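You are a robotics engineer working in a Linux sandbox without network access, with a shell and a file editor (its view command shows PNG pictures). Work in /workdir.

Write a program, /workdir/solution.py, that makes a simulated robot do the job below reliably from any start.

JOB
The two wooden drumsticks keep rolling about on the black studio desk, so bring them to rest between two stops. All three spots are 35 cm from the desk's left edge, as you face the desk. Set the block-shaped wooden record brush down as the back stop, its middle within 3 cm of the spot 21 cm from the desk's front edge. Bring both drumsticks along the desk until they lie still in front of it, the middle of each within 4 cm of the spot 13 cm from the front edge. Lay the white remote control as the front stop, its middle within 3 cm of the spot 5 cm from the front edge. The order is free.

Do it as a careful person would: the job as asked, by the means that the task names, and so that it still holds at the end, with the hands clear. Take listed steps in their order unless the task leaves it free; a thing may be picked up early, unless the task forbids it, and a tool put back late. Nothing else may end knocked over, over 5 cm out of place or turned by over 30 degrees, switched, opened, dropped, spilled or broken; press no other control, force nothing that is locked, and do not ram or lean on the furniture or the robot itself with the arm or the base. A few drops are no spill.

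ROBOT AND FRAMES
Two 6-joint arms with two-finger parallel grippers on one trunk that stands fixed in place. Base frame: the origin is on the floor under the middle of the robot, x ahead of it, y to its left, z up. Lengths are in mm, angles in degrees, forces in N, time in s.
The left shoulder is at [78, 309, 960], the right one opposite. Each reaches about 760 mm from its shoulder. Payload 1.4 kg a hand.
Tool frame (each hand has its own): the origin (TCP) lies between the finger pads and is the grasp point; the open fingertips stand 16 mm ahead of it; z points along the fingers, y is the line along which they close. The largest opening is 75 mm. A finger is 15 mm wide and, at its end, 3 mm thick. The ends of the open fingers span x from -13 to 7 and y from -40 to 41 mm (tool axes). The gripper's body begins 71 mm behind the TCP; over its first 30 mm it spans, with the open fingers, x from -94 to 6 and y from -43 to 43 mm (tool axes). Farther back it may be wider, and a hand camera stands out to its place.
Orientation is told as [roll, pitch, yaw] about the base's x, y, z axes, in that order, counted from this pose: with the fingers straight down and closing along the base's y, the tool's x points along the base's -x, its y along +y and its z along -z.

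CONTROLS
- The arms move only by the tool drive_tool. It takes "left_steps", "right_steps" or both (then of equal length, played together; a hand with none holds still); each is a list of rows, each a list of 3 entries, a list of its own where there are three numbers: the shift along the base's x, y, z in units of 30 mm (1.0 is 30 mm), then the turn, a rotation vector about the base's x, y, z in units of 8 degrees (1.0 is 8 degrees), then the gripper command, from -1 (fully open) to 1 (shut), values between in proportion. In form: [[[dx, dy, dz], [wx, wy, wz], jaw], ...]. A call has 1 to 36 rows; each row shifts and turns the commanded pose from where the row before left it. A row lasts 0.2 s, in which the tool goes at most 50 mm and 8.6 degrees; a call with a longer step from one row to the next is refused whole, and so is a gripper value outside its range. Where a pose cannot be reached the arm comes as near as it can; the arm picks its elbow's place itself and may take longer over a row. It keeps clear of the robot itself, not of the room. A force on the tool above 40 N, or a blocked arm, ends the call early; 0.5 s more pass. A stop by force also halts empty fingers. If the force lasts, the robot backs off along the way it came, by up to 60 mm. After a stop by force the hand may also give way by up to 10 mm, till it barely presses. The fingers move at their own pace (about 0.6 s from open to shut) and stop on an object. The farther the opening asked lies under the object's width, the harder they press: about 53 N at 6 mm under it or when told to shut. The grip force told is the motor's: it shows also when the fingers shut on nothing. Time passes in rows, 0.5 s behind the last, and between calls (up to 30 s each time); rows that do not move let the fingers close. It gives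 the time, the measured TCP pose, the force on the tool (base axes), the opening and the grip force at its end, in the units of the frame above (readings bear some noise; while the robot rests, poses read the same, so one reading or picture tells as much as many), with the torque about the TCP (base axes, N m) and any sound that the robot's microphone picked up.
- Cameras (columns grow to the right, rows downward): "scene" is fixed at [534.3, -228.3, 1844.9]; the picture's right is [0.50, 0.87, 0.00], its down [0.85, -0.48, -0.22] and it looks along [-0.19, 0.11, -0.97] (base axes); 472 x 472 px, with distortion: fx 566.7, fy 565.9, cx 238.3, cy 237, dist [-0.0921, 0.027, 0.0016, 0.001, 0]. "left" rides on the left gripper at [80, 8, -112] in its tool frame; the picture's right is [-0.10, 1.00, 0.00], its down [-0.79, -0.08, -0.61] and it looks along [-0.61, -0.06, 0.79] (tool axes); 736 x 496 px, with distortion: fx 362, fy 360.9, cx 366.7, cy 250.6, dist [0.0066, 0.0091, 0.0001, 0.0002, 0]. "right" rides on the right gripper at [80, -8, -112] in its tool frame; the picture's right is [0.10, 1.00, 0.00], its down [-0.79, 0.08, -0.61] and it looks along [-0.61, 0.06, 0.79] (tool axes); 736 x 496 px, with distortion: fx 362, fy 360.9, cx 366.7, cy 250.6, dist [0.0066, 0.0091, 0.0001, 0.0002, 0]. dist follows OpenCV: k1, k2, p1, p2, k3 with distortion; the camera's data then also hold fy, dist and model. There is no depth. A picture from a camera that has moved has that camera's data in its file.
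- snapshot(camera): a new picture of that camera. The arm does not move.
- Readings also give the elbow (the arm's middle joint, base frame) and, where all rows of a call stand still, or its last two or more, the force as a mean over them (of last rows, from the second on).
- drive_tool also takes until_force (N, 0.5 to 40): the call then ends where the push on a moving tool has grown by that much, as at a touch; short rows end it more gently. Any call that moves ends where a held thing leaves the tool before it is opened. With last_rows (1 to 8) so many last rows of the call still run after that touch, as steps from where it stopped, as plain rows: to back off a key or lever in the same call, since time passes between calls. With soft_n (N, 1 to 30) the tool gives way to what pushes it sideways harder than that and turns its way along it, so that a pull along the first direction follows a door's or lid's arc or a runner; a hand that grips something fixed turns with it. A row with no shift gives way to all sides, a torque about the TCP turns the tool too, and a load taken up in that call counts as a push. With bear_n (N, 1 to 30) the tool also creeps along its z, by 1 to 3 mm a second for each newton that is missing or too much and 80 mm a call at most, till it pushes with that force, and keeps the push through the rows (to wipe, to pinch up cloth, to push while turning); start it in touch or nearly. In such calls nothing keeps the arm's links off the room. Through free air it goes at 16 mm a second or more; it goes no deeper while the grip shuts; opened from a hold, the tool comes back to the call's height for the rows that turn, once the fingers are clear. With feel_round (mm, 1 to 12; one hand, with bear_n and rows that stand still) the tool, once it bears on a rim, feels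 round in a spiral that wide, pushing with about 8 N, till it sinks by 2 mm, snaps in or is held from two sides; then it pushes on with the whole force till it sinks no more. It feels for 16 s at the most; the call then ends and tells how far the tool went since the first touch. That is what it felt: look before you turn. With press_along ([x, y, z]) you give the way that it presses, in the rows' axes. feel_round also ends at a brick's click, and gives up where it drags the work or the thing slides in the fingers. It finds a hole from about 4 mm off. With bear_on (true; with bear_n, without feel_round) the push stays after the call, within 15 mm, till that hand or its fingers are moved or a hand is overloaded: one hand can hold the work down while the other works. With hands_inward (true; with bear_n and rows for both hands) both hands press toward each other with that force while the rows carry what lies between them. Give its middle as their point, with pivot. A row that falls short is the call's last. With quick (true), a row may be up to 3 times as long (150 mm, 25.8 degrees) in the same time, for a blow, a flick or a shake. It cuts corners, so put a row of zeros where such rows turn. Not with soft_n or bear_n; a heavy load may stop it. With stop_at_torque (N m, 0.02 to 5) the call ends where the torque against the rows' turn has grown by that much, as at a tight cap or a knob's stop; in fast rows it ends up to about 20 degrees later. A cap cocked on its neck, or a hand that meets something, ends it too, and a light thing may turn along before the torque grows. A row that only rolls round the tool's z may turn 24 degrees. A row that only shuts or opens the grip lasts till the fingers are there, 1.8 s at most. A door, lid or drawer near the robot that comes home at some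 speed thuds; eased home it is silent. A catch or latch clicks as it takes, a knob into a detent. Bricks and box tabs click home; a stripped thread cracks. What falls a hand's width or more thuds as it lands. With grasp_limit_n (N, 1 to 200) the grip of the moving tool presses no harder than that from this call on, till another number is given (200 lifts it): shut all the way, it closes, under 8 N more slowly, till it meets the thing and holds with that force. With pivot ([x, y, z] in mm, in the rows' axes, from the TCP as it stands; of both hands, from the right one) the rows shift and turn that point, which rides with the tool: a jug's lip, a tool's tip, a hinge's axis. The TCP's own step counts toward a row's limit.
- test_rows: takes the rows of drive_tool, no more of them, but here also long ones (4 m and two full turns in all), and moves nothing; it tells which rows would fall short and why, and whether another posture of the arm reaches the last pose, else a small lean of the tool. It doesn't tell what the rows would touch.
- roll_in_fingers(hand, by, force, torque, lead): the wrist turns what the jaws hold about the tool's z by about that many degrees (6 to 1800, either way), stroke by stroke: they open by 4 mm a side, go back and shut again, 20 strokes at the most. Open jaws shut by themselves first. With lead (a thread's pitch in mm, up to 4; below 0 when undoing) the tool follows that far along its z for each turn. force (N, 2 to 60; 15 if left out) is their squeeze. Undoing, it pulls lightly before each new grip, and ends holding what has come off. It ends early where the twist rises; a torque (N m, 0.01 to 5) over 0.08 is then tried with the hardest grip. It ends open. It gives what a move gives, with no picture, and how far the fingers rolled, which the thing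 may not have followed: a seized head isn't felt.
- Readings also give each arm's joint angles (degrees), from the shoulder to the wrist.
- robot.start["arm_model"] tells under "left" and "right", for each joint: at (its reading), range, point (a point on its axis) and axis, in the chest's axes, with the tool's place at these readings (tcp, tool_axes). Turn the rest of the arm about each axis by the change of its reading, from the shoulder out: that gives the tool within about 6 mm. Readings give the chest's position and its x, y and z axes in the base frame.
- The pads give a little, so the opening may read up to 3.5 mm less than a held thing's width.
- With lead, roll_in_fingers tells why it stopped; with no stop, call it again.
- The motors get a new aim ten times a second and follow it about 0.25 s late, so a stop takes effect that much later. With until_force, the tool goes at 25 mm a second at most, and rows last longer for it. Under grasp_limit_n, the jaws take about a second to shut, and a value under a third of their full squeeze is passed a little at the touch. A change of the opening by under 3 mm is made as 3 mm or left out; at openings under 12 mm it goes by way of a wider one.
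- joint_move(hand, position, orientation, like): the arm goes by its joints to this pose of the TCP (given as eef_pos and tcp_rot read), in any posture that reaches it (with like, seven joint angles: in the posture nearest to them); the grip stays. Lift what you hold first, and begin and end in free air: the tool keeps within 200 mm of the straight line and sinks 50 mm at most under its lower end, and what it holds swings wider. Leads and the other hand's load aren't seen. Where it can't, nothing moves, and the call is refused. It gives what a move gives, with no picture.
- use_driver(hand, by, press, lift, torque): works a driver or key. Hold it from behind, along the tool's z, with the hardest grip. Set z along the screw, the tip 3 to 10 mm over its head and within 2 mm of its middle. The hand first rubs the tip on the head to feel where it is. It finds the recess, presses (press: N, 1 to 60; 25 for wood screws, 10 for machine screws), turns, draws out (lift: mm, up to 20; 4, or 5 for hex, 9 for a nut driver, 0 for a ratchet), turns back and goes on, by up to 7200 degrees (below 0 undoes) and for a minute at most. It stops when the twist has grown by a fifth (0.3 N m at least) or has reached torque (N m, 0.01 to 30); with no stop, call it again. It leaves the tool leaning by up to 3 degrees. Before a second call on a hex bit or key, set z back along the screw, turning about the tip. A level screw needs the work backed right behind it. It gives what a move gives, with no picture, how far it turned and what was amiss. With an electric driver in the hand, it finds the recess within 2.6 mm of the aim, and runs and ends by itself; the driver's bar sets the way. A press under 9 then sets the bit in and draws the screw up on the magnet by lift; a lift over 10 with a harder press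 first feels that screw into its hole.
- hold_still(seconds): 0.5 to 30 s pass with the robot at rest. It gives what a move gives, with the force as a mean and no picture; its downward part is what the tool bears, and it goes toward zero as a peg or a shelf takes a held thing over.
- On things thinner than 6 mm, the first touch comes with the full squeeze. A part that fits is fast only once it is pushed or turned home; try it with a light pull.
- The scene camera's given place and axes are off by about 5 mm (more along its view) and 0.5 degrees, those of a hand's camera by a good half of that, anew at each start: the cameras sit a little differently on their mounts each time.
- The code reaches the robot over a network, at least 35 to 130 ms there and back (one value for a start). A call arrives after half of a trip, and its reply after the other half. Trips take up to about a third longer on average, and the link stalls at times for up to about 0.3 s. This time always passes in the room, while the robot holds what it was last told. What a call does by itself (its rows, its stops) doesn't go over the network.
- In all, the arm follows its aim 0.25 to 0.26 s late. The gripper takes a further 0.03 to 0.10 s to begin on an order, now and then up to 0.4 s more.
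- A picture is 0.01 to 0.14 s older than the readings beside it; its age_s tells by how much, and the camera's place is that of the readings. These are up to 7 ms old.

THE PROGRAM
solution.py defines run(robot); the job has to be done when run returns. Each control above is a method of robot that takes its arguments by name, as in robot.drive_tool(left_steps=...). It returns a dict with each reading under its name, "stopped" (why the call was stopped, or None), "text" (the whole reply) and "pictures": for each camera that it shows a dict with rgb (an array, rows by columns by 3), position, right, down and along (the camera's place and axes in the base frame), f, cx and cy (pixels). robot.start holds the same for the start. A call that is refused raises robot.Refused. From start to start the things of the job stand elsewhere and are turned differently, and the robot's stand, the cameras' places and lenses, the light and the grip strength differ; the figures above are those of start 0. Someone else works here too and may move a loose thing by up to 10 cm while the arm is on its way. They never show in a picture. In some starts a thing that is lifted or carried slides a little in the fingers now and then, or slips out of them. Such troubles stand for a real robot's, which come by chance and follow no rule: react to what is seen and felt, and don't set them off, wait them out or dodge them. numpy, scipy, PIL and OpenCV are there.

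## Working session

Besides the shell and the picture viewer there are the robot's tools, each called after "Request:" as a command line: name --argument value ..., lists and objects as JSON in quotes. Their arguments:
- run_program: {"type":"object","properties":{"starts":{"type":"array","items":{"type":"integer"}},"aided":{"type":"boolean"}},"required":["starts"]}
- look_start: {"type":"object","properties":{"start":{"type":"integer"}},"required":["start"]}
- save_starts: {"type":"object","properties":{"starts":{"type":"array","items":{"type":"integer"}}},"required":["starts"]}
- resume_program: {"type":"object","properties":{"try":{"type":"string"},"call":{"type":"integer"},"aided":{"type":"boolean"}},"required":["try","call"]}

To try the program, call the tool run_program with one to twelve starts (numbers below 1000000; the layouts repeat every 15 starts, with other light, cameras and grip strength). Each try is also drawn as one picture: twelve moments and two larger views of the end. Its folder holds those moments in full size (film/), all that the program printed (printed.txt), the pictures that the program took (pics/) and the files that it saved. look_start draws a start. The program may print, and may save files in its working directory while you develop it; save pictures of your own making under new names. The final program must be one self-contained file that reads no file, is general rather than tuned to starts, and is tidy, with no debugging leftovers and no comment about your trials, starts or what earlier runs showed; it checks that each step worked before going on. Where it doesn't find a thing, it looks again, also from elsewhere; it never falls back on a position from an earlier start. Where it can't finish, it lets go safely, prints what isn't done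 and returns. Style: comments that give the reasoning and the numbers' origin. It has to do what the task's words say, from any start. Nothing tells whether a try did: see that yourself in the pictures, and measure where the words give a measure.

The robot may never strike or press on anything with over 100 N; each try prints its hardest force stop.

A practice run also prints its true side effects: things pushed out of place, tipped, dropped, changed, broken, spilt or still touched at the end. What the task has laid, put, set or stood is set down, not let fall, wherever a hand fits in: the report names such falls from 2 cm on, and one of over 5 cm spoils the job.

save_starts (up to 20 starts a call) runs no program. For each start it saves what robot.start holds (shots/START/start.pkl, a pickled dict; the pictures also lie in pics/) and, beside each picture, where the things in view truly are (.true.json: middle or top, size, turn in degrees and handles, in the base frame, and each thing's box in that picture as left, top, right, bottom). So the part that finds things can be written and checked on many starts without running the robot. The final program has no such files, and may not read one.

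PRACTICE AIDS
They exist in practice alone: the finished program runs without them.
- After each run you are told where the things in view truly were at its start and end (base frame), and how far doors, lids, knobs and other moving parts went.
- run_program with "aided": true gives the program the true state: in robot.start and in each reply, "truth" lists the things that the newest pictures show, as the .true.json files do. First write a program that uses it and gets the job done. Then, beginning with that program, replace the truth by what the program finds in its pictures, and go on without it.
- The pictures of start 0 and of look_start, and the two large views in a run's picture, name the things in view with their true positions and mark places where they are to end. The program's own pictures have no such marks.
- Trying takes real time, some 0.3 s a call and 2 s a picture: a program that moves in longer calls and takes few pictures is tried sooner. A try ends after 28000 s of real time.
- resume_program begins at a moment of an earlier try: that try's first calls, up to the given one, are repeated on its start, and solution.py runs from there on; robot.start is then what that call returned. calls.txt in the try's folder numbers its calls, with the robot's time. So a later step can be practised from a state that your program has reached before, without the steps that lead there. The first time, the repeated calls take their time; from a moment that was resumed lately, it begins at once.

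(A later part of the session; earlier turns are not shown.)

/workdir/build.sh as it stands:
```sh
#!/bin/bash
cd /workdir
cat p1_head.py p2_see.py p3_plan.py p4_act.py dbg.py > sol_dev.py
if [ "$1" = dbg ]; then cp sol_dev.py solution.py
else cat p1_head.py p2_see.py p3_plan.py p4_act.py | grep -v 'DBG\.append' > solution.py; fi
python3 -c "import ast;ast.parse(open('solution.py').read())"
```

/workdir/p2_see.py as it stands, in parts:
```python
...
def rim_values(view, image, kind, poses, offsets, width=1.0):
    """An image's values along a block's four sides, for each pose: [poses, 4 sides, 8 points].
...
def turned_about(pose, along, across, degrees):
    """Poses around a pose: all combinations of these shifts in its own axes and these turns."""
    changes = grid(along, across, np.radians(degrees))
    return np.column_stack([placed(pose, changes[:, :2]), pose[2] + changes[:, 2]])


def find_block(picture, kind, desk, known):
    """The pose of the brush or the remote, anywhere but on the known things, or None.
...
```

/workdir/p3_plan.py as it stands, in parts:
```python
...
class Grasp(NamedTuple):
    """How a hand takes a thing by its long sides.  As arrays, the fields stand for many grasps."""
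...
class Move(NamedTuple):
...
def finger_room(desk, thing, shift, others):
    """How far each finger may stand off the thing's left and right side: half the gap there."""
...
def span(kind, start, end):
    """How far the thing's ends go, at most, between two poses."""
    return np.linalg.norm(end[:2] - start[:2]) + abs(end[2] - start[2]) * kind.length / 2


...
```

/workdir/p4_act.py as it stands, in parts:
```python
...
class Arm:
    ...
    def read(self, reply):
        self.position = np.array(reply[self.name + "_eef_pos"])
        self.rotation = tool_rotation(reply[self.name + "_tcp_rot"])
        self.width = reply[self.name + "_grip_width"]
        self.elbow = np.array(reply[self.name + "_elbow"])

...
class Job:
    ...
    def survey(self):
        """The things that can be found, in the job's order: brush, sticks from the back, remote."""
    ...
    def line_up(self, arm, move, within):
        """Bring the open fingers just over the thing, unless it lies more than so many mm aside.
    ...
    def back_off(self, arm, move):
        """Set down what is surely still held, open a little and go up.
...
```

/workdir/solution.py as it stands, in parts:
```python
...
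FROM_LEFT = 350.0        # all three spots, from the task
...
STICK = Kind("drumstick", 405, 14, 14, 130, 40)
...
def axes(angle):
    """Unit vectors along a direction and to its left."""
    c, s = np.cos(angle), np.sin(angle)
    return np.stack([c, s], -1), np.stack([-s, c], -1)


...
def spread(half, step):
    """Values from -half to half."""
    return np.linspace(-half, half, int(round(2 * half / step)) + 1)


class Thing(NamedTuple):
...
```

```bash
cd /workdir && cat p2_see.py
```

```text
# ---------------------------------------------------------------- seeing

# Weights of the logarithms of red, green and blue.  Their sums are above zero because both
# things are also lighter than the desk.
YELLOW = np.float32([0.55, 0.8, -1])
BLUE = np.float32([0.1, -0.8, 1])


def project(picture, points):
    """Pixels of base-frame points, by OpenCV's lens model; far outside for points not in view."""
    rays = points - np.asarray(picture["position"])
    depth = np.maximum(rays @ picture["along"], 1.0)
    x, y = rays @ picture["right"] / depth, rays @ picture["down"] / depth
    k1, k2, p1, p2, k3 = picture["dist"]
    r2 = np.minimum(x * x + y * y, 2.0)     # beyond any picture's corner the model is void
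    radial = 1 + r2 * (k1 + r2 * (k2 + r2 * k3))
    u = x * radial + 2 * p1 * x * y + p2 * (r2 + 2 * x * x)
    v = y * radial + p1 * (r2 + 2 * y * y) + 2 * p2 * x * y
    return np.stack([picture["f"] * u + picture["cx"], picture["fy"] * v + picture["cy"]], -1)


class TopView:
    """A picture redrawn on a level plane at 1 mm a pixel.

    It holds the logarithms of the colours, so that differences in it depend neither on the
    exposure nor on the colour cast.  What the camera does not see is NaN.
    """

    def __init__(self, picture, height, low=(200, -760), high=(700, 460)):
        self.low = np.floor(low)
        self.eye = np.asarray(picture["position"]) - [0, 0, DESK_Z + height]
        xs, ys = np.arange(self.low[0], high[0]), np.arange(self.low[1], high[1])
        self.points = grid(xs, ys).reshape(len(xs), len(ys), 2)
        level = np.full((len(xs), len(ys), 1), DESK_Z + height)
        pixels = project(picture, np.concatenate([self.points, level], -1)).astype(np.float32)
        # The 10 grey levels keep the grain of near-black pixels from counting as colour.
        colours = np.log(cv2.GaussianBlur(picture["rgb"].astype(np.float32), (0, 0), 0.6) + 10)
        if "hidden" in picture:
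            colours[picture["hidden"]] = np.nan
        self.colours = cv2.remap(colours, pixels, None, cv2.INTER_LINEAR,
                                 borderValue=(np.nan,) * 3)

    def at(self, image, points):
        """The values of an image of this view at points on the plane."""
        index = np.rint(points - self.low).astype(int)
        rows, columns = index[..., 0], index[..., 1]
        inside = (rows >= 0) & (rows < image.shape[0]) & (columns >= 0) & (columns < image.shape[1])
        values = image[np.where(inside, rows, 0), np.where(inside, columns, 0)]
        values[~inside] = np.nan
        return values


def blur(image, sigma):
    return cv2.GaussianBlur(image, (0, 0), sigma)


def mean_seen(values, axis, least=1):
    """The mean of the values that were seen; NaN where there are too few."""
    count = np.isfinite(values).sum(axis)
    return np.where(count >= least, np.nansum(values, axis) / np.maximum(count, 1), np.nan)


def peak(candidates, scores, width):
    """The middle of the best-scoring candidates, which is finer than their grid."""
    weights = np.exp((scores - scores.max()) / width)
    return weights @ candidates / weights.sum()


def find_front_edge(picture):
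    """The front edge as a pose that points to the back, or None.

    It is the longest line with an even, dark top behind it and another colour before it.  The
    step counts only up to a small limit at each point, since the drumsticks and the piano keys
    under the desk make stronger lines, but shorter ones.
    """
    view = TopView(picture, 0)
    colours = cv2.GaussianBlur(view.colours, (0, 0), sigmaX=3.0, sigmaY=0.8)
    ys = np.arange(-740, 240, 7.0)
    top = np.nanmedian(view.at(colours[..., 1], grid(np.arange(400, 600, 10.0), ys)))

    def scores(lines):
        before, behind, farther = (view.at(colours, placed(lines, grid([depth], ys)))
                                   for depth in (-3, 3, 10))
        step = np.clip(np.linalg.norm(before - behind, axis=-1) / 0.2 - 0.4, 0, 1)
        even = np.clip(1.5 - np.linalg.norm(farther - behind, axis=-1) / 0.2, 0, 1)
        dark = behind[..., 1] < top + 0.7
        return np.nansum(step * (1 + even * dark) / 2, 1) * 7     # mm of edge

    lines = grid(np.arange(230, 500, 2.0), [0], np.radians(spread(12, 0.3)))
    support = scores(lines)
    DBG.append(("front", support.max()))
    if support.max() < 200:
        return None
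    lines = lines[support.argmax()] + grid(spread(4, 0.5), [0], np.radians(spread(0.6, 0.1)))
    return peak(lines, scores(lines), 15)


def find_desk(picture, front):
    """The desk's frame, from where the grey top gives way to the red floor on the left, or None."""
    view = TopView(picture, 0)
    redness = blur(view.colours[..., 0] - view.colours[..., 1], 1.5)
    # Behind the rounded corner and before the notebook, whose own side lies close to the edge.
    depths = np.arange(20, 120, 3.0)
    edge = np.stack([depths, (depths - STICK.from_front) * EDGE_LEAN], -1)
    corners = np.array([[*point, front[2]]
                        for point in placed(front, grid([0], np.arange(60, 430.0)))])

    def band(offsets):
        return mean_seen(np.stack([view.at(redness, placed(corners, edge + [0, offset]))
                                   for offset in offsets]), 0)

    # The step has to show close to the line and farther off, which rules out spots of light.
    steps = np.minimum(band([2, 4, 6]) - band([-2, -4, -6]),
                       band([6, 12, 18]) - band([-8, -16, -24, -32]))
    scores = np.nan_to_num(mean_seen(np.clip(steps, -0.5, 0.5), 1, least=12))
    DBG.append(("left", scores.max()))
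    if scores.max() < 0.14:
        return None
    near = np.abs(np.arange(len(scores)) - scores.argmax()) < 8
    return Desk(peak(corners[near], scores[near], 0.02))


def rim_values(view, image, kind, poses, offsets, width=1.0):
    """An image's values along a block's four sides, for each pose: [poses, 4 sides, 8 points].

    There is one such array for each offset, which is in mm outward from the (ends, long sides).
    """
    sides = [grid(spread(0.8, 0.23), [sign]) for sign in (1, -1)]
    ends = [grid([sign], spread(0.55, 0.157)) for sign in (1, -1)]
    rim = np.concatenate(sides + ends)
    outward = np.trunc(rim)
    values = []
    for offset in offsets:
        points = placed(poses, rim * [kind.length / 2, width * kind.width / 2] + outward * offset)
        if offset[0] > 0:
            # A side that faces the camera shows below the top, shifted towards the camera's foot.
            to_eye = view.eye[:2] - points
            normals = placed(poses * [0, 0, 1], outward)
            faces_eye = np.sum(to_eye * normals, -1, keepdims=True) > 0
            points = points + faces_eye * to_eye * 0.65 * kind.height / (view.eye[2] + kind.height)
        values.append(view.at(image, points.reshape(len(poses), 4, 8, 2)))
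    return values


def turned_about(pose, along, across, degrees):
    """Poses around a pose: all combinations of these shifts in its own axes and these turns."""
    changes = grid(along, across, np.radians(degrees))
    return np.column_stack([placed(pose, changes[:, :2]), pose[2] + changes[:, 2]])


def find_block(picture, kind, desk, known):
    """The pose of the brush or the remote, anywhere but on the known things, or None.

    Its outline is laid over the picture, and all its sides have to show a step in the colour
    that sets it apart: yellow for the wood, and blue for the white plastic, which is bluer than
    the notebook and the drumsticks.
    """
    view = TopView(picture, kind.height - 2)
    colour = view.colours @ (YELLOW if kind is BRUSH else BLUE)
    if kind is BRUSH:
        colour[(desk.measure(view.points) < 0).any(-1)] = np.nan   # the floor is brown too

    def scores(poses, image, margins):
        inner, outer = rim_values(view, image, kind, poses, np.outer([-1, 1], margins))
        sides = mean_seen(np.clip(inner - outer, -0.5, 0.5), 2, least=3)
        # A side out of sight counts as half as plain as the others; two are too many.
        sides = np.where(np.isnan(sides), mean_seen(sides, 1, least=3)[:, None] / 2, sides)
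        return np.nan_to_num((sides.mean(1) + sides.min(1)) / 2, nan=-1)

    rough, fine = blur(colour, 2.5), blur(colour, 1.2)
    poses = turned_about(desk.corner, np.arange(0, 290, 7), -np.arange(20, 800, 7), np.arange(0, 180, 10))
    for thing in known:
        poses = poses[thing.distance(poses[:, :2]) > 12]
    found = np.concatenate([scores(part, rough, [7, 7]) for part in np.array_split(poses, 20)])
    poses = turned_about(poses[found.argmax()], spread(10, 1), spread(10, 1), spread(10, 1))
    found = scores(poses, fine, [6, 4])
    DBG.append((kind.name, found.max()))
    return peak(poses, found, 0.012) if found.max() > 0.24 else None


def find_block_closely(picture, kind, near):
    """The pose of the brush or the remote near a given pose, in a hand's picture, or None.

    From there the lamps glare on the desk and on the wood, so colour alone does not do: an edge
    also has to be sharp, with an even colour along its inside.  The width is left free, since
    a few mm of error in the hand's height change it by a tenth.
    """
    view = TopView(picture, kind.height - 4, near[:2] - 170, near[:2] + 170)

    def tint(colours):
        return colours @ YELLOW if kind is BRUSH else colours.min(-1)

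    def change(a, b):
        return np.linalg.norm(a - b, axis=-1)

    def scores(poses, image, margins, width):
        inner, outer, beyond = rim_values(view, image, kind, poses, np.outer([-1, 1, 3], margins), width)
        beyond = np.where(np.isnan(beyond), outer, beyond)
        usual = mean_seen(inner, (1, 2))[:, None, None]
        step = change(inner, outer) + tint(inner) - tint(outer)
        slope = change(outer, beyond) + np.abs(tint(outer) - tint(beyond))
        edge = np.clip((step - slope) / 2 - 0.3 * change(inner, usual), -0.3, 0.4)
        sides = mean_seen(edge, 2, least=3)
        ends = np.nan_to_num(mean_seen(sides[:, 2:], 1))
        return np.nan_to_num((sides[:, :2].mean(1) + sides[:, :2].min(1) + ends) / 3, nan=-1)

    rough, fine = blur(view.colours, 1.2), blur(view.colours, 0.7)
    poses = turned_about(near, spread(48, 8), spread(57, 3), spread(12, 3))
    found = np.max([scores(poses, rough, [8, 3.5], width) for width in (0.85, 1.02)], 0)
    poses = turned_about(poses[found.argmax()], spread(16, 2), spread(4, 1), spread(4, 1))
    found = np.max([scores(poses, fine, [7, 2], width) for width in (0.82, 0.91, 1, 1.09)], 0)
    DBG.append((kind.name, found.max()))
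    return peak(poses, found, 0.01) if found.max() > (0.12 if kind is BRUSH else 0.2) else None


def find_sticks(picture, desk, near=None, known=()):
    """The drumsticks in view but for known things, the plainest first, each as (pose, play).

    Play is how far along its length the stick may lie from that pose, either way: nothing
    where both its ends are seen.  With a pose given, only the desk around it is searched.
    """
    bounds = () if near is None else (near[:2] - 130, near[:2] + 130)
    view = TopView(picture, STICK.height / 2, *bounds)
    # The pale wood is bright in both red and green; the floor and the lamps' glare in only one.
    pale = view.colours[..., :2].min(-1)
    # Piano keys show in front of the desk, and a computer keyboard lies behind its free part.
    depth = desk.measure(view.points)[..., 0]
    unseen = np.isnan(pale) | (depth < -3) | (depth > FREE_DEPTH - 10)
    if unseen.all():
        return []
    pale = np.where(unseen, np.median(pale[~unseen]), pale)

    def morph(image, operation, size):
        disc = cv2.getStructuringElement(cv2.MORPH_ELLIPSE, (size, size))
        return cv2.morphologyEx(image, operation, disc)

    # Keep what is bright and narrower than the remote: that takes two sticks side by side.
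    bright = pale - morph(morph(pale, cv2.MORPH_CLOSE, 5), cv2.MORPH_OPEN, 37)
    bright = np.clip((bright - 0.4) / 0.4, 0, 1)
    for thing in known:
        bright[thing.distance(view.points) < 5] = 0
    solid = morph(bright, cv2.MORPH_OPEN, 5)[::2, ::2]     # without the glint on the desk's edge
    points, weights = view.points[::2, ::2][solid > 0], solid[solid > 0]
    bright[unseen] = np.nan

    sticks = []
    while len(sticks) < 3 and weights.sum() > 100:
        # Hough transform: the band of a stick's width that holds most of the points.
        angles = np.radians(spread(90, 0.5)) if near is None else near[2] + np.radians(spread(20, 0.5))
        bins = np.rint(axes(angles)[1] @ points.T).astype(int) + 1200
        votes = np.array([np.bincount(row, weights, 2400) for row in bins])
        votes = cv2.GaussianBlur(votes, (0, 1), 4)
        # One of its sides has to be clear, or it would run aslant over two sticks that touch.
        votes -= np.minimum(np.roll(votes, STICK.width, 1), np.roll(votes, -STICK.width, 1))
        row, column = np.unravel_index(votes.argmax(), votes.shape)
        line = np.array([*(axes(angles[row])[1] * (column - 1200)), angles[row]])

        # The stretch of a stick's length that covers most of what is bright along that line.
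        places = np.arange(-1200, 1200.0)
        profile = view.at(bright, placed(line, grid(places, [-2, 0, 2]))).reshape(-1, 3)
        profile = np.fmax.reduce(profile, 1)
        cover = np.convolve(np.nan_to_num(profile, nan=0.1), np.ones(int(STICK.length)), "same")
        fits = places[cover > cover.max() - 2]
        pose = np.array([*placed(line, np.array([[(fits[0] + fits[-1]) / 2, 0]]))[0], line[2]])

        offsets = relative(pose, points)
        own = (np.abs(offsets) < [STICK.length / 2 + 10, STICK.width / 2 + 2]).all(1)
        seen = weights[own].sum() * 4 / STICK.width          # 4 mm^2 to a point
        DBG.append(("stick", seen))
        if seen < 60:
            break
        slope, shift = np.polyfit(*offsets[own].T, 1, w=np.sqrt(weights[own]))
        pose = pose + [*(axes(pose[2])[1] * shift), np.arctan(slope)]
        if near is not None or seen > 150:      # a row of keys comes to 100 mm
            sticks.append((pose, (fits[-1] - fits[0]) / 2))
        points, weights = points[~own], weights[~own]
    return sticks
```

```bash
cd /workdir && cat p3_plan.py
```

```text
# ---------------------------------------------------------------- planning

def tool_rotation(roll_pitch_yaw):
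    """The tool's axes for an orientation as the readings tell it."""
    fingers_down = Rotation.from_euler("y", 180, degrees=True)
    return Rotation.from_euler("xyz", roll_pitch_yaw, degrees=True) * fingers_down


def unit(vectors):
    return vectors / np.linalg.norm(vectors, axis=-1, keepdims=True)


def posture(side, position, rotation):
    """For a tool's pose: the arm's reach from shoulder to wrist, and the wrist's bend and roll.

    The lengths are those of robot.start["arm_model"]: upper arm 264, forearm 252, and 74 on to
    where the last two axes cross.
    """
    x, z = rotation.apply([1, 0, 0]), rotation.apply([0, 0, 1])
    crossing = position - 166.5 * z - 44 * x - [60, 0, 960]
    crossing[..., 1] -= 300 * side
    outward = unit(crossing * [1, 1, 0])
    normal = np.cross([0, 0, 1], outward)
    link = unit(z - normal * np.sum(z * normal, -1, keepdims=True))
    wrist = crossing - 74 * link - 20 * outward
    reach = np.linalg.norm(wrist, axis=-1)
    forearm = np.arcsin(wrist[..., 2] / reach) - np.arccos(
        np.clip((252 ** 2 + reach ** 2 - 264 ** 2) / (2 * 252 * reach), -1, 1))
    bend = forearm - np.arctan2(link[..., 2], np.sum(link * outward, -1))
    roll = np.arccos(np.sum(x * np.cross(normal, link), -1).clip(-1, 1))
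    return reach, np.degrees(bend), np.degrees(roll)


class Grasp(NamedTuple):
    """How a hand takes a thing by its long sides.  As arrays, the fields stand for many grasps."""
    side: float     # LEFT or RIGHT
    flip: float     # 0 or -180 degrees: at which end of the thing the hand's camera is
    tilt: float     # degrees about the closing line: more reach, and the pads still lie flat
    shift: float    # mm from the thing's middle, along it
    lean: float     # degrees about the thing's length: yet more reach, but the thing tips with it

    def tool(self, pose, back=0.0):
        """The TCP's place and axes: fingertips on the desk, or drawn back to that height."""
        zero = np.zeros_like(self.tilt)
        rotation = (Rotation.from_euler("z", pose[2])
                    * Rotation.from_rotvec(np.stack([self.lean, zero, zero], -1), degrees=True)
                    * tool_rotation(np.stack([zero, self.tilt, self.flip], -1)))
        x, y, z = (rotation.apply(axis) for axis in np.eye(3))
        # The fingertips stand 16 mm ahead of the TCP, span -13 to 7 mm along its x and, open
        # for the brush, stand 30 mm to either side.
        height = DESK_Z + (np.maximum(13 * x, -7 * x) + 30 * np.abs(y) - 16 * z)[..., 2:]
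        middle = pose[:2] + np.multiply.outer(self.shift, axes(pose[2])[0])
        return np.concatenate([middle, height], -1) + back * z / z[..., 2:], rotation

    def held(self, position, rotation):
        """The pose of the thing that a tool at this place holds."""
        closing = rotation.apply([0, 1, 0])
        angle = np.arctan2(-closing[0], closing[1]) - np.radians(self.flip)
        angle = (angle + np.pi / 2) % (2 * np.pi) - np.pi / 2
        return np.array([*(position[:2] - self.shift * axes(angle)[0]), angle])

    def strain(self, pose, back=0.0):
        """How near the arm is to its limits there: 0 at ease, 1 at the last pose to plan for.

        The arm ends at 516 mm of reach, 102 degrees of bend and 118 degrees of roll, which is a
        strain of 1.17 or more; the rest is room for the corrections on the way.
        """
        reach, bend, roll = posture(self.side, *self.tool(pose, back))
        return np.max([(reach - 420) / 82, (bend - 75) / 23, (roll - 85) / 25], 0).clip(0)


def grasp_table(kind):
    """The grasps to choose from, one to a row.

    The tilts end where the gripper's camera or its body would come down to the brush's height;
    for a stick sooner, since the hand tilts on while it slides one.  Only the brush is tall
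    enough for a leaning grasp.
    """
    if kind is STICK:
        return grid([LEFT, RIGHT], [0, -180], np.arange(-24, 17, 4), spread(100, 50), [0])
    leans = [0, -7, -14] if kind is BRUSH else [0]
    return grid([LEFT, RIGHT], [0, -180], np.arange(-32, 25, 4), spread(20, 10), leans)


class Move(NamedTuple):
    thing: Thing
    others: list
    grasp: Grasp
    way: list       # poses, from where the thing is to where it is to be
    over: float     # the height of what it has to be carried over


def finger_room(desk, thing, shift, others):
    """How far each finger may stand off the thing's left and right side: half the gap there."""
    signs = np.array([1, -1])
    sides = placed(thing.pose, grid([shift], signs * thing.kind.width / 2))
    # A fingertip that goes down in front of the desk could catch on its edge as it closes.
    depths = desk.measure(sides)[:, 0]
    room = np.clip(np.minimum(depths - 3, FREE_DEPTH - depths), 5, FINGER_ROOM)
    for other in others:
        along, across = relative(thing.pose, placed(other.pose, other.outline())).T
        beside = np.outer(signs, across[np.abs(along - shift) < 20])
        gaps = np.min(beside, 1, where=beside > 0, initial=np.inf) - thing.kind.width / 2
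        # A finger is 3 mm thick at its tip and grows by a quarter of a mm for each mm above it.
        room = np.minimum(room, (gaps - 3 - other.kind.height / 4) / 2)
    return np.maximum(room, -1.5)       # at the least, the tip goes between two that touch


def span(kind, start, end):
    """How far the thing's ends go, at most, between two poses."""
    return np.linalg.norm(end[:2] - start[:2]) + abs(end[2] - start[2]) * kind.length / 2


def ways(desk, start, goal):
    """Ways to the goal: lengthways, across to the goal's depth and lengthways again; or straight."""
    depth = desk.measure(goal[:2])[0]
    rightward = -axes(desk.corner[2])[1]
    for pull in (0, 50, -50, 100, -100, 150, 225, 300):
        pulled = start + [*(pull * rightward), 0]
        yield [start, pulled, desk.pose(depth, desk.measure(pulled[:2])[1]), goal]
    yield [start, goal]


def plan_move(desk, thing, others, goal, failed):
    """The easiest move of a thing to a goal, or None.

    Grasps like those that have failed count as harder, and so does, with each failure, any strain.
    """
    kind, outline = thing.kind, thing.outline()
    if any(other.distance(placed(goal, outline)).min() < MARGIN for other in others):
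        return None

    table = grasp_table(kind)
    grasps = Grasp(*table.T)
    shifts = np.unique(grasps.shift)
    room = np.array([[finger_room(desk, Thing(kind, pose), shift, others).min()
                      for pose in (thing.pose, goal)] for shift in shifts])
    room = room[np.searchsorted(shifts, grasps.shift)]
    effort = ((grasps.tilt / 20) ** 2 + 0.6 * np.abs(grasps.lean) + 1.5 * np.abs(grasps.shift) / shifts.max()
              + np.maximum(7 - room, 0).sum(1) / 2 + np.where(room[:, 1] < 3, np.inf, 0))
    for grasp in failed:
        # An arm's error depends on its posture, so the other hand or flip is worth trying too.
        alike = np.abs(table - grasp) <= [0, 0, 8, 0, 0]
        effort += 1.5 * alike.all(1) + alike[:, :2].all(1)
    at_ends = np.maximum.reduce([grasps.strain(pose, back)
                                 for pose in (thing.pose, goal) for back in (0, HOVER)])
    if at_ends.min() > 1:
        return None

    best, best_cost = None, np.inf
    for way in ways(desk, thing.pose, goal):
        legs = list(zip(way, way[1:]))
        poses = np.concatenate([np.linspace(a, b, int(span(kind, a, b) / 8) + 2) for a, b in legs])
        over, tight = 0.0, 0.0
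        for other in others:
            gaps = other.distance(placed(poses, outline)).min(1)
            # A thing that starts close to another may leave it, but not come closer.
            if gaps.min() < min(MARGIN, gaps[0] - 1):
                over = max(over, other.kind.height)
            tight = max(tight, min(2 * MARGIN, gaps[0]) - gaps.min())
        if over and kind is STICK:
            continue
        strain = np.maximum.reduce([at_ends] + [grasps.strain(pose, over) for pose in way])
        costs = np.where(strain > 1, np.inf, effort + 3 * (1 + len(failed)) * strain ** 2)
        costs += over / 4 + min(tight, MARGIN) / 4 + sum(span(kind, a, b) for a, b in legs) / 200
        if kind is STICK and len(legs) == 1:
            costs += 1          # a stick that arrives lengthways has no reason to roll on
        if costs.min() < best_cost:
            best, best_cost = Move(thing, others, Grasp(*table[costs.argmin()]), way, over), costs.min()
    return best


def shortfall(desk):
    """How far short of the spots to aim: the brush's is at the end of the arms' reach.

    It takes up half of the stops' tolerance at the most, and is the same for all three spots.
    """
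    grasps = Grasp(*grasp_table(BRUSH).T)
    for short in range(7, 15, 2):
        strain = grasps.strain(desk.pose(BRUSH.from_front - short, FROM_LEFT), HOVER)
        if strain[grasps.lean == 0].min() < 0.87:
            return short
    return 15


def lies_at(thing, goal):
    along, across = np.abs(relative(goal, thing.pose[:2]))
    turn = abs(np.degrees(half_turn(thing.pose[2] - goal[2])))
    if thing.kind is STICK:     # closely across, since the other stick has to pass it
        return along < 15 and across < 7 and turn < 2.5
    return np.hypot(along / 16, across / 11) < 1 and turn < 7


def open_goals(desk, things):
    """What is left to do, in the order back stop, sticks, front stop: {index: goal}."""
    short = shortfall(desk)
    goals = {i: desk.pose(thing.kind.from_front - short, FROM_LEFT) for i, thing in enumerate(things)}
    sticks = [i for i, thing in enumerate(things) if thing.kind is STICK]
    if len(sticks) == 2 and all(np.linalg.norm(things[i].pose[:2] - goals[i][:2]) < 24
                                and abs(half_turn(things[i].pose[2] - goals[i][2])) < 0.1
                                for i in sticks):
        for i in sticks:
            del goals[i]
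    else:
        # The stick farther back gets the back place, unless one already lies in the other's.
        places = [desk.pose(STICK.from_front - short + behind, FROM_LEFT)
                  for behind in (STICK_SPACING / 2, -STICK_SPACING / 2)]
        goals.update(max((list(zip(sticks, order)) for order in (places, places[::-1])),
                         key=lambda pairs: sum(lies_at(things[i], goal) for i, goal in pairs)))
    return goals


def choose_move(desk, things, first, failed):
    """The next move and, if it only clears the way, the kind of thing that it is for; or None."""
    goals = open_goals(desk, things)
    todo = [i for i, goal in goals.items() if not lies_at(things[i], goal)]

    def plan(scene, i, goal):
        return plan_move(desk, scene[i], scene[:i] + scene[i + 1:], goal, failed[scene[i].kind])

    # Things are put aside only on the stretch of desk which the job uses anyway.
    left_end = FROM_LEFT - STICK.length / 2
    asides = [(i, desk.pose(depth, from_left)) for i, thing in enumerate(things)
              for depth, from_left in grid(np.linspace(REMOTE.from_front, BRUSH.from_front - 15, 6),
                                           np.arange(left_end + thing.kind.length / 2, 720, 30))]
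    asides.sort(key=lambda aside: span(things[aside[0]].kind, things[aside[0]].pose, aside[1]))

    for i in sorted(todo, key=lambda i: things[i].kind is not first):
        move = plan(things, i, goals[i])
        if move:
            return move, None
        # Another thing is in the way, or no one arm reaches both ends: look for one move, of
        # this thing or another, after which it can be done.
        for j, pose in [(j, goal) for j, goal in goals.items() if j != i] + asides:
            after = things[:j] + [Thing(things[j].kind, pose)] + things[j + 1:]
            move = plan(after, i, goals[i]) and plan(things, j, pose)
            if move:
                return move, things[i].kind
    return None
```

```bash
cd /workdir && sed -n 1,330p p4_act.py
```

```text
# ---------------------------------------------------------------- acting

class Mishap(Exception):
    """A step did not work.  The hand lets go, and the desk is looked at again."""


class Arm:
    """One arm.  Its joints are soft, so it is steered by its readings rather than by its aim."""

    def __init__(self, robot, side):
        self.robot, self.side, self.name = robot, side, "left" if side == LEFT else "right"
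        # Beside the shoulder, where the arm hides no part of the desk from the scene camera.
        place, yaw = ([165, 360, 1000], 30) if side == LEFT else ([165, -400, 1000], -45)
        self.parking = np.array(place, float), tool_rotation([0, 0, yaw])
        self.shoulder = np.array([78, 309 * side, 960])
        self.read(robot.start)
        self.aim = self.position, self.rotation
        self.opening = self.width

    def read(self, reply):
        self.position = np.array(reply[self.name + "_eef_pos"])
        self.rotation = tool_rotation(reply[self.name + "_tcp_rot"])
        self.width = reply[self.name + "_grip_width"]
        self.elbow = np.array(reply[self.name + "_elbow"])

    def drive(self, position, rotation, step=30):
        """Take the aim there in a straight line, that many mm a row."""
        # Stay 4 mm short of a straight elbow, where the arm lurches and its reckoned force leaps.
        beyond = max(posture(self.side, position, rotation)[0] - 512, 0)
        position = position - beyond * unit((position - self.shoulder) * [1, 1, 0])
        shift = position - self.aim[0]
        turn = np.degrees((rotation * self.aim[1].inv()).as_rotvec())
        rows = max(np.linalg.norm(shift) / step, np.linalg.norm(turn) / min(8, step / 4))
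        rows = int(np.clip(np.ceil(rows), 1, 36))
        row = [(shift / rows / 30).tolist(), (turn / rows / 8).tolist(),
               float(np.clip(1 - 2 * self.opening / 75, -1, 1))]
        try:
            reply = self.robot.drive_tool(**{self.name + "_steps": [row] * rows},
                                          grasp_limit_n=GRIP_FORCE)
        except self.robot.Refused as refusal:
            raise Mishap(f"the {self.name} arm refused to move: {refusal}") from refusal
        self.read(reply)
        if reply["stopped"]:
            self.aim = self.position, self.rotation
            raise Mishap(f"the {self.name} arm was stopped: {reply['stopped']}")
        self.aim = position, rotation

    def rise(self, height):
        self.drive(self.aim[0] + [0, 0, height], self.aim[1], step=5)

    def jaws(self, opening):
        self.opening = opening
        self.drive(*self.aim)

    def holds(self, kind):
        # The pads give by up to 3.5 mm, and a lean of 14 degrees adds a quarter of the height.
        return -4.5 < self.width - kind.width < kind.height / 4

    def check_grip(self, kind):
        if not self.holds(kind):
            raise Mishap(f"the fingers stand {self.width:.0f} mm apart, not on the {kind.name}")

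    def settle(self, position, rotation, level=False):
        """Shift and yaw the aim by what is missing, till the readings agree with that pose.

        It has to be close only along the closing line.  With level, the aim keeps its height,
        since the fingertips are on the desk.
        """
        # The joints stick and then slip a little too far, so later corrections are held back.
        for share in (1, 0.8, 0.7, 0.7, 0.7, 0.7, 0):
            missing = (position - self.position) * [1, 1, not level]
            yaw = (rotation * self.rotation.inv()).as_rotvec()[2]
            sideways = abs(missing @ rotation.apply([0, 1, 0]))
            if sideways < 2.2 and np.linalg.norm(missing) < 6 and abs(yaw) < np.radians(0.7):
                return
            aim = self.aim[0] + share * missing
            aim[2] = max(aim[2], position[2] - 14)      # any lower would be to press on something
            # Friction and sag account for up to 20 mm; with more, something holds the arm back.
            if not share or np.linalg.norm(aim - position) > 35:
                break
            yaw_ahead = (self.aim[1] * rotation.inv()).as_rotvec()[2] + share * yaw
            self.drive(aim, Rotation.from_euler("z", yaw_ahead) * rotation, step=10)
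        if np.linalg.norm(missing) > 12:
            raise Mishap(f"the {self.name} hand stays {np.linalg.norm(missing):.0f} mm off its aim")

    def touch_down(self, expected):
        """Go down till the desk stops the hand; tell how far over the expected height that is.

        The arm gives way by 2 mm for each newton, so 7 mm too low is a light touch.  What the hand
        has not followed is taken back and 3 mm more, which the joints' friction holds: fingertips
        that press on the desk would drag the hand aside as they move.
        """
        trailing = min(self.position[2] - self.aim[0][2], 8)     # as much as friction explains
        self.rise(expected - 7 - trailing - self.aim[0][2])
        self.rise(self.position[2] + 3 - trailing - self.aim[0][2])
        return self.position[2] - expected

    def go_up(self):
        """Go straight up till the fingers clear the tallest of the things."""
        height = max(DESK_Z + BRUSH.height + HOVER - self.position[2], 10)
        self.drive(self.position + [0, 0, height], self.aim[1], step=10)

    def park(self):
        if np.linalg.norm(self.aim[0] - self.parking[0]) > 1:
            try:
                self.drive(*self.parking)
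            except Mishap:
                self.go_up()
                self.drive(*self.parking, step=15)
            # Folded up, the arm hardly sags; so this is what a stop has left unknown of the aim.
            if np.linalg.norm(self.position - self.aim[0]) > 8:
                self.aim = self.position, self.rotation

    def limbs(self):
        """The arm as rods (end, end, radius) that enclose it."""
        wrist, hand, camera, fingers = self.position + self.rotation.apply(
            [[-44, 0, -240], [-44, 0, -110], [80, 0, -112], [-10, 0, -10]])
        return [(self.shoulder, self.elbow, 60), (self.elbow, wrist, 55), (wrist, hand, 62),
                (hand, camera, 40), (hand, fingers, 30)]

    def picture(self):
        """The hand camera's picture, with the fingers and the gripper's body marked as hidden."""
        picture = self.robot.snapshot(camera=self.name)["pictures"][self.name]
        hidden = np.zeros(picture["rgb"].shape[:2], np.uint8)
        finger = np.concatenate([grid([-15, 9], [-2, 5], [18]), grid([-60, 9], [-2, 27], [-72])])
        for sign in (1, -1):
            corners = (finger + [0, self.width / 2, 0]) * [1, sign, 1]
            pixels = project(picture, self.position + self.rotation.apply(corners))
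            cv2.fillConvexPoly(hidden, cv2.convexHull(pixels.astype(np.int32)), 1)
        hidden[int(project(picture, self.position + self.rotation.apply([9, 0, -68]))[1]):] = 1
        return {**picture, "hidden": hidden > 0}


def beside(pose, other):
    """What takes a stick's pose square onto another one's line: (x, y, turn)."""
    across = axes(other[2])[1]
    return np.array([*(across * ((other[:2] - pose[:2]) @ across)), half_turn(other[2] - pose[2])])


class Job:
    def __init__(self, robot):
        self.robot = robot
        self.arms = {side: Arm(robot, side) for side in (LEFT, RIGHT)}
        self.desk = None
        self.things = []                     # as they were last seen
        self.camera_error = np.zeros(3)
        self.failed = defaultdict(list)      # for each kind of thing, the grasps that went wrong

    def scene(self):
        """The scene camera's picture, with the arms marked as hidden."""
        picture = self.robot.snapshot(camera="scene")["pictures"]["scene"]
        picture = {**picture, "position": picture["position"] - self.camera_error}
        hidden = np.zeros(picture["rgb"].shape[:2], np.uint8)
        for arm in self.arms.values():
            for *ends, radius in arm.limbs():
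                pixels = project(picture, np.array(ends)).astype(int).tolist()
                distance = np.linalg.norm(ends - picture["position"], axis=1).min()
                cv2.line(hidden, *pixels, 1, int(2 * radius * picture["f"] / distance))
        return {**picture, "hidden": hidden > 0}

    def views(self):
        """Pictures of the desk, each taken only if those before it were not enough."""
        for arm in self.arms.values():
            arm.park()
        yield self.scene()
        self.robot.hold_still(seconds=1)
        yield self.scene()
        # From this height a hand's camera takes in 600 mm of the desk's width.
        for side, y in ((LEFT, 240), (LEFT, 150), (RIGHT, -150), (RIGHT, -350)):
            arm = self.arms[side]
            arm.opening = 75
            arm.drive(np.array([380.0, y, 970]), tool_rotation([0, -5, 0]))
            picture = arm.picture()
            arm.park()
            yield picture

    def measure_desk(self):
        """Find the desk's frame.  Its left edge may lie outside the scene camera's picture."""
        front = None
        for picture in self.views():
            if front is None:
                first, front = picture, find_front_edge(picture)
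            desk = None if front is None else find_desk(picture, front)
            if desk is not None:
                # Two cameras disagree by some 10 mm; the remote, where both see it, tells how.
                poses = [find_block(view, REMOTE, desk, []) for view in (first, picture)]
                shift = 0 if any(pose is None for pose in poses) else poses[0][1] - poses[1][1]
                return Desk(desk.corner + [0, shift, 0])
        raise Mishap("the desk's edges are not found")

    def survey(self):
        """The things that can be found, in the job's order: brush, sticks from the back, remote."""
        blocks, sticks = {}, []
        for picture in self.views():
            for kind in (REMOTE, BRUSH):      # in this order, since the remote could pass for both
                if kind not in blocks:
                    pose = find_block(picture, kind, self.desk, blocks.values())
                    if pose is not None:
                        blocks[kind] = Thing(kind, pose)
            found = find_sticks(picture, self.desk, known=blocks.values())
            sticks = max(sticks, [pose for pose, play in found if play < 15][:2], key=len)
            if len(sticks) == 2 and len(blocks) == 2:
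                break
        things = [*blocks.values(), *(Thing(STICK, pose) for pose in sticks)]
        things.sort(key=lambda thing: (-thing.kind.from_front, -thing.pose[0]))
        self.things = [Thing(kind, np.array([*pose[:2], pose[2] % np.pi])) for kind, pose in things]
        return self.things

    def look_closely(self, arm, move, offset):
        """How far from its pose plus that offset the hand's camera has the thing: along, across, turn."""
        kind, expected = move.thing.kind, move.thing.pose + offset
        picture = arm.picture()
        if kind is STICK:
            # The ends are out of sight, and the sticks look alike: take the match that accounts
            # for all the lines in view.
            known = [expected] + [other.pose + offset for other in move.others if other.kind is STICK]
            under = np.array([*(expected[:2] + move.grasp.shift * axes(expected[2])[0]), expected[2]])
            lines = [pose for pose, _ in find_sticks(picture, self.desk, under)]

            def misfit(change):
                moved = [pose + [*change[:2], 0] for pose in known]
                return np.hypot(*change[:2]) / 2 + sum(
                    min(np.hypot(*beside(pose, line)[:2]) for pose in moved) for line in lines)

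            change = min((beside(expected, line) for line in lines), key=misfit, default=None)
        else:
            pose = find_block_closely(picture, kind, expected)
            change = None if pose is None else pose - expected
        # The hand is up to 6 degrees off its readings; twice that is no such error.
        if change is None or abs(change[2]) > np.radians(12):
            raise Mishap(f"the hand's camera does not find the {kind.name} where it was")
        return (*relative(expected, (expected + change)[:2]), change[2])

    def line_up(self, arm, move, within):
        """Bring the open fingers just over the thing, unless it lies more than so many mm aside.

        Return the offset: where the hand's camera has the thing, less where the scene camera has
        it.  That takes up the errors of the scene camera and of the arm's readings alike.
        """
        (kind, pose), grasp = move.thing, move.grasp
        lengthways, sideways = axes(pose[2])
        arm.opening = kind.width + finger_room(self.desk, move.thing, grasp.shift, move.others).sum()
        arm.drive(*grasp.tool(pose, HOVER))
        along, across, turn = self.look_closely(arm, move, np.zeros(3))
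        if abs(across) > within or abs(along) > within + 20:
            raise Mishap(f"the {kind.name} is no longer where it was seen")
        # Lengthways the slanted view is no truer than the scene camera, so it counts half.
        offset = np.array([*(along / 2 * lengthways + across * sideways), turn])

        # The hand's error of angle counts less from close by, and a thing still on the move shows.
        # Lengthways this look is of no use: the edge of the hand's shadow can pass for an end.
        arm.settle(*grasp.tool(pose + offset, kind.height + 10))
        _, across, turn = self.look_closely(arm, move, offset)
        if abs(across) > 7:
            raise Mishap(f"the {kind.name} is moving")
        return offset + [*(across * sideways), turn]

    def gauge(self):
        """Find the scene camera's error along x by a close look at the remote or the brush.

        The far spot is near the end of the arms' reach, so the plan has to know where it truly is.
        """
        things = self.survey()
        for attempt in range(4):
            moves = [plan_move(self.desk, thing, things[:i] + things[i + 1:], thing.pose, [])
                     for i, thing in enumerate(things) if thing.kind is not STICK]
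            moves = [move for move in moves if move]
            if not moves:
                return
            move = moves[-1 - attempt % len(moves)]
            arm = self.arms[move.grasp.side]
            try:
                offset = self.line_up(arm, move, 35)[0]
            except Mishap:
                offset = None
            self.back_off(arm, move)
            things = self.survey()
            if offset is not None and any(
                    thing.kind is move.thing.kind and span(thing.kind, thing.pose, move.thing.pose) < 4
                    for thing in things):
                self.camera_error[0] -= offset
                self.desk = Desk(self.desk.corner + [offset, 0, 0])
                return

    def take(self, arm, move):
        """Grip the thing where it lies; return the offset of the close look and the desk's height."""
        (kind, pose), grasp = move.thing, move.grasp
        # An arm's own error is mostly under 15 mm, but 6 degrees at the wrist come to twice that.
        offset = self.line_up(arm, move, min(15 + 6 * len(self.failed[kind]), 35))
        if max(grasp.strain(end + offset, HOVER) for end in (pose, move.way[-1])) > 1.15:
            raise Mishap(f"the {arm.name} hand does not reach as far as its readings say")
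        room = finger_room(self.desk, move.thing, grasp.shift, move.others)
        between = pose + offset + [*(axes(pose[2])[1] * (room[0] - room[1]) / 2), 0]
        for back in (kind.height + 10, 5):
            arm.settle(*grasp.tool(between, back))
        ground = arm.touch_down(grasp.tool(between)[0][2])
        if ground > 11:
            raise Mishap("a finger has come down on something")
        arm.jaws(0)
        arm.check_grip(kind)
        return offset, ground

    def watch(self, move, expected):
        """Check that nothing else has been moved, and tell where a held stick truly is."""
        picture = self.scene()
        for other in move.others:
            if other.kind is not STICK:
                rest = [Thing(move.thing.kind, expected), *(t for t in move.others if t is not other)]
                pose = find_block(picture, other.kind, self.desk, rest)
                if pose is not None and np.linalg.norm(pose[:2] - other.pose[:2]) > 20:
                    raise Mishap(f"the {other.kind.name} has been moved")
        seen = expected
        for pose, play in find_sticks(picture, self.desk, known=move.others):
            change = beside(expected, pose)
            if move.thing.kind is not STICK or np.hypot(*change[:2]) > 20 or abs(change[2]) > 0.2:
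                raise Mishap("a drumstick has moved")
            seen = expected + change
            if play < 6 and np.linalg.norm(pose[:2] - expected[:2]) < 40:
                seen[:2] = pose[:2]
        return seen

    def bring(self, arm, move, offset, ground):
        """Slide a stick along the desk, or carry a block just over it, and set it down."""
        kind, grasp = move.thing.kind, move.grasp
        stations = [move.way[0]]
        for start, end in zip(move.way, move.way[1:]):
            stations.extend(np.linspace(start, end, int(np.ceil(span(kind, start, end) / 90)) + 1)[1:])
```

```bash
cd /workdir && sed -n '331,$p' p4_act.py
```

```text
        def go(pose, lift=0, tilt=0):
            position, rotation = grasp._replace(tilt=grasp.tilt + tilt).tool(pose + offset)
            arm.settle(position + [0, 0, ground + lift], rotation, level=kind is STICK)
            arm.check_grip(kind)

        if kind is STICK:
            # The hand's height wanders by 3 mm on the way.  It tilts on by a degree or so at each
            # stretch, which is more than that at the stick's end: so the stick stays on the desk.
            tilts = np.linspace(2, 6, len(stations)) * (1 if grasp.tilt > 0 else -1)
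            for station, tilt in zip(stations[1:] + stations[-1:], tilts):
                # One degree of yaw is 4 mm at the stick's ends, so the scene camera steers.
                held = grasp.held(arm.position, arm.rotation)
                offset = held - self.watch(move, held - offset)
                go(station, tilt=tilt)
        else:
            for station in stations:
                go(station, move.over + CARRY)
                self.watch(move, station)
            go(stations[-1], 5)
        arm.touch_down(grasp.tool(stations[-1])[0][2] + ground)

    def let_go(self, arm, move):
        """Open the fingers as far as there is room, and draw them straight back."""
        kind, grasp = move.thing.kind, move.grasp
        room = finger_room(self.desk, Thing(kind, move.way[-1]), grasp.shift, move.others)
        held = grasp.held(arm.position, arm.rotation)
        # The aim comes to where the hand is, or the hand would spring to it as it leaves the desk.
        arm.opening = kind.width + 2 * room.min()
        arm.drive(np.array([*arm.position[:2], arm.aim[0][2]]), arm.aim[1])
        # A rising hand trails its aim towards the robot, by about 3 mm.
        arm.drive(grasp.tool(held, HOVER + 10)[0] + [3, 0, 0], arm.aim[1], step=10)

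    def back_off(self, arm, move):
        """Set down what is surely still held, open a little and go up.

        Fingers that have lost the remote must not go down again: they would press its keys.
        """
        if arm.opening == 0:
            with suppress(Mishap):
                arm.jaws(0)     # lasts till the fingers have stopped
                if arm.holds(move.thing.kind):
                    arm.touch_down(move.grasp.tool(move.way[0])[0][2])
            with suppress(Mishap):
                arm.jaws(min(arm.width + 14, 75) if arm.width > 5 else 1)
        with suppress(Mishap):
            arm.go_up()

    def work(self):
        """Move things till all lie at their spots, or no move is left."""
        self.desk = self.measure_desk()
        self.gauge()
        first = None
        for _ in range(MOST_MOVES):
            things = self.survey()
            choice = choose_move(self.desk, things, first, self.failed) if things else None
            if choice is None:
                # A stick may still be rolling: done is only what looks the same after a wait.
                self.robot.hold_still(seconds=3)
                again = self.survey()
                if len(again) == len(things) and all(
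                        np.linalg.norm(a.pose[:2] - b.pose[:2]) < 4 for a, b in zip(things, again)):
                    return
                continue
            move, first = choice
            arm = self.arms[move.grasp.side]
            try:
                self.bring(arm, move, *self.take(arm, move))
                self.let_go(arm, move)
            except Mishap as mishap:
                print(f"Moving the {move.thing.kind.name}: {mishap}; looking again.")
                self.failed[move.thing.kind].append(move.grasp)
                self.back_off(arm, move)
        self.survey()

    def report(self):
        for kind, number in ((BRUSH, 1), (STICK, 2), (REMOTE, 1)):
            poses = [thing.pose for thing in self.things if thing.kind is kind]
            if len(poses) < number:
                print(f"Not done: {number - len(poses)} {kind.name} not found.")
            for pose in poses:
                off = np.linalg.norm(self.desk.measure(pose[:2]) - [kind.from_front, FROM_LEFT])
                verdict = "Done" if off <= kind.tolerance else "Not done"
                print(f"{verdict}: {kind.name} {off:.0f} mm from its spot.")


def run(robot):
    job = Job(robot)
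    try:
        job.work()
    except Mishap as mishap:     # raised only while looking, so both hands are empty
        print(f"Giving up: {mishap}.")
    job.report()
```

```bash
cd /workdir && ./build.sh && grep -c DBG solution.py; awk 'length>100 {print FILENAME":"FNR": "length": "$0}' p1_head.py p2_see.py p3_plan.py p4_act.py; python3 -m pyflakes solution.py 2>&1 | head
```

```text
0
p2_see.py:171: 106:     poses = turned_about(desk.corner, np.arange(0, 290, 7), -np.arange(20, 800, 7), np.arange(0, 180, 10))
p2_see.py:197: 105:         inner, outer, beyond = rim_values(view, image, kind, poses, np.outer([-1, 1, 3], margins), width)
p2_see.py:249: 103:         angles = np.radians(spread(90, 0.5)) if near is None else near[2] + np.radians(spread(20, 0.5))
p3_plan.py:117: 101:     """Ways to the goal: lengthways, across to the goal's depth and lengthways again; or straight."""
p3_plan.py:141: 109:     effort = ((grasps.tilt / 20) ** 2 + 0.6 * np.abs(grasps.lean) + 1.5 * np.abs(grasps.shift) / shifts.max()
p3_plan.py:171: 104:             best, best_cost = Move(thing, others, Grasp(*table[costs.argmin()]), way, over), costs.min()
p3_plan.py:199: 102:     goals = {i: desk.pose(thing.kind.from_front - short, FROM_LEFT) for i, thing in enumerate(things)}
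p4_act.py:212: 106:         """How far from its pose plus that offset the hand's camera has the thing: along, across, turn."""
p4_act.py:218: 102:             known = [expected] + [other.pose + offset for other in move.others if other.kind is STICK]
p4_act.py:219: 102:             under = np.array([*(expected[:2] + move.grasp.shift * axes(expected[2])[0]), expected[2]])
p4_act.py:244: 101:         arm.opening = kind.width + finger_room(self.desk, move.thing, grasp.shift, move.others).sum()
p4_act.py:281: 103:                     thing.kind is move.thing.kind and span(thing.kind, thing.pose, move.thing.pose) < 4
p4_act.py:288: 102:         """Grip the thing where it lies; return the offset of the close look and the desk's height."""
p4_act.py:310: 102:                 rest = [Thing(move.thing.kind, expected), *(t for t in move.others if t is not other)]
p4_act.py:329: 103:             stations.extend(np.linspace(start, end, int(np.ceil(span(kind, start, end) / 90)) + 1)[1:])
python3.13: No module named pyflakes
```

```bash
cd /workdir && python3 - <<'EOF'
def sub(path, pairs):
    s = open(path).read()
    for a, b in pairs:
        assert s.count(a) == 1, (path, a)
        s = s.replace(a, b)
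    open(path, "w").write(s)

sub("p2_see.py", [
("""    poses = turned_about(desk.corner, np.arange(0, 290, 7), -np.arange(20, 800, 7), np.arange(0, 180, 10))
""", """    poses = turned_about(desk.corner, np.arange(0, 290, 7), -np.arange(20, 800, 7),
                         np.arange(0, 180, 10))
"""),
("""        inner, outer, beyond = rim_values(view, image, kind, poses, np.outer([-1, 1, 3], margins), width)
""", """        offsets = np.outer([-1, 1, 3], margins)
        inner, outer, beyond = rim_values(view, image, kind, poses, offsets, width)
"""),
("""    sticks = []
    while len(sticks) < 3 and weights.sum() > 100:
        # Hough transform: the band of a stick's width that holds most of the points.
        angles = np.radians(spread(90, 0.5)) if near is None else near[2] + np.radians(spread(20, 0.5))
""", """    sticks = []
    angles = np.radians(spread(90, 0.5)) if near is None else near[2] + np.radians(spread(20, 0.5))
    while len(sticks) < 3 and weights.sum() > 100:
        # Hough transform: the band of a stick's width that holds most of the points.
"""),
])
sub("p3_plan.py", [
('''    """Ways to the goal: lengthways, across to the goal's depth and lengthways again; or straight."""
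''', '''    """Ways to the goal: lengthways, across to its depth and lengthways again; or straight."""
'''),
("""    effort = ((grasps.tilt / 20) ** 2 + 0.6 * np.abs(grasps.lean) + 1.5 * np.abs(grasps.shift) / shifts.max()
              + np.maximum(7 - room, 0).sum(1) / 2 + np.where(room[:, 1] < 3, np.inf, 0))
""", """    # Best is an upright hand at the thing's middle, with 7 mm or more beside each finger.
    effort = ((grasps.tilt / 20) ** 2 + 0.6 * np.abs(grasps.lean)
              + 1.5 * np.abs(grasps.shift) / shifts.max()
              + np.maximum(7 - room, 0).sum(1) / 2 + np.where(room[:, 1] < 3, np.inf, 0))
"""),
("""            best, best_cost = Move(thing, others, Grasp(*table[costs.argmin()]), way, over), costs.min()
""", """            best = Move(thing, others, Grasp(*table[costs.argmin()]), way, over)
            best_cost = costs.min()
"""),
("""    goals = {i: desk.pose(thing.kind.from_front - short, FROM_LEFT) for i, thing in enumerate(things)}
""", """    goals = {i: desk.pose(thing.kind.from_front - short, FROM_LEFT)
             for i, thing in enumerate(things)}
"""),
])
sub("p4_act.py", [
('''        """How far from its pose plus that offset the hand's camera has the thing: along, across, turn."""
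''', '''        """Where the hand's camera has the thing, from its pose plus offset: along, across, turn."""
'''),
("""            known = [expected] + [other.pose + offset for other in move.others if other.kind is STICK]
            under = np.array([*(expected[:2] + move.grasp.shift * axes(expected[2])[0]), expected[2]])
""", """            known = [expected, *(t.pose + offset for t in move.others if t.kind is STICK)]
            under = expected + [*(move.grasp.shift * axes(expected[2])[0]), 0]
"""),
("""        arm.opening = kind.width + finger_room(self.desk, move.thing, grasp.shift, move.others).sum()
""", """        room = finger_room(self.desk, move.thing, grasp.shift, move.others)
        arm.opening = kind.width + room.sum()
"""),
("""            arm = self.arms[move.grasp.side]
            try:
                offset = self.line_up(arm, move, 35)[0]
            except Mishap:
                offset = None
            self.back_off(arm, move)
            things = self.survey()
            if offset is not None and any(
                    thing.kind is move.thing.kind and span(thing.kind, thing.pose, move.thing.pose) < 4
                    for thing in things):
""", """            arm, (kind, pose) = self.arms[move.grasp.side], move.thing
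            try:
                offset = self.line_up(arm, move, 35)[0]
            except Mishap:
                offset = None
            self.back_off(arm, move)
            things = self.survey()
            # The two cameras can be compared only if the thing has stayed where it was.
            if offset is not None and any(thing.kind is kind and span(kind, thing.pose, pose) < 4
                                          for thing in things):
"""),
('''        """Grip the thing where it lies; return the offset of the close look and the desk's height."""
''', '''        """Grip the thing where it lies; return the close look's offset and the desk's height."""
'''),
("""                rest = [Thing(move.thing.kind, expected), *(t for t in move.others if t is not other)]
                pose = find_block(picture, other.kind, self.desk, rest)
""", """                rest = [thing for thing in move.others if thing is not other]
                held = Thing(move.thing.kind, expected)
                pose = find_block(picture, other.kind, self.desk, [held, *rest])
"""),
("""            stations.extend(np.linspace(start, end, int(np.ceil(span(kind, start, end) / 90)) + 1)[1:])
""", """            stretches = int(np.ceil(span(kind, start, end) / 90))     # a look after each
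            stations.extend(np.linspace(start, end, stretches + 1)[1:])
"""),
])
EOF
./build.sh && awk 'length>100 {print FILENAME":"FNR": "length": "$0}' solution.py; grep -c DBG solution.py; python3 -c "import solution"; cp solution.py clean_v1.py
```

```text
0
```

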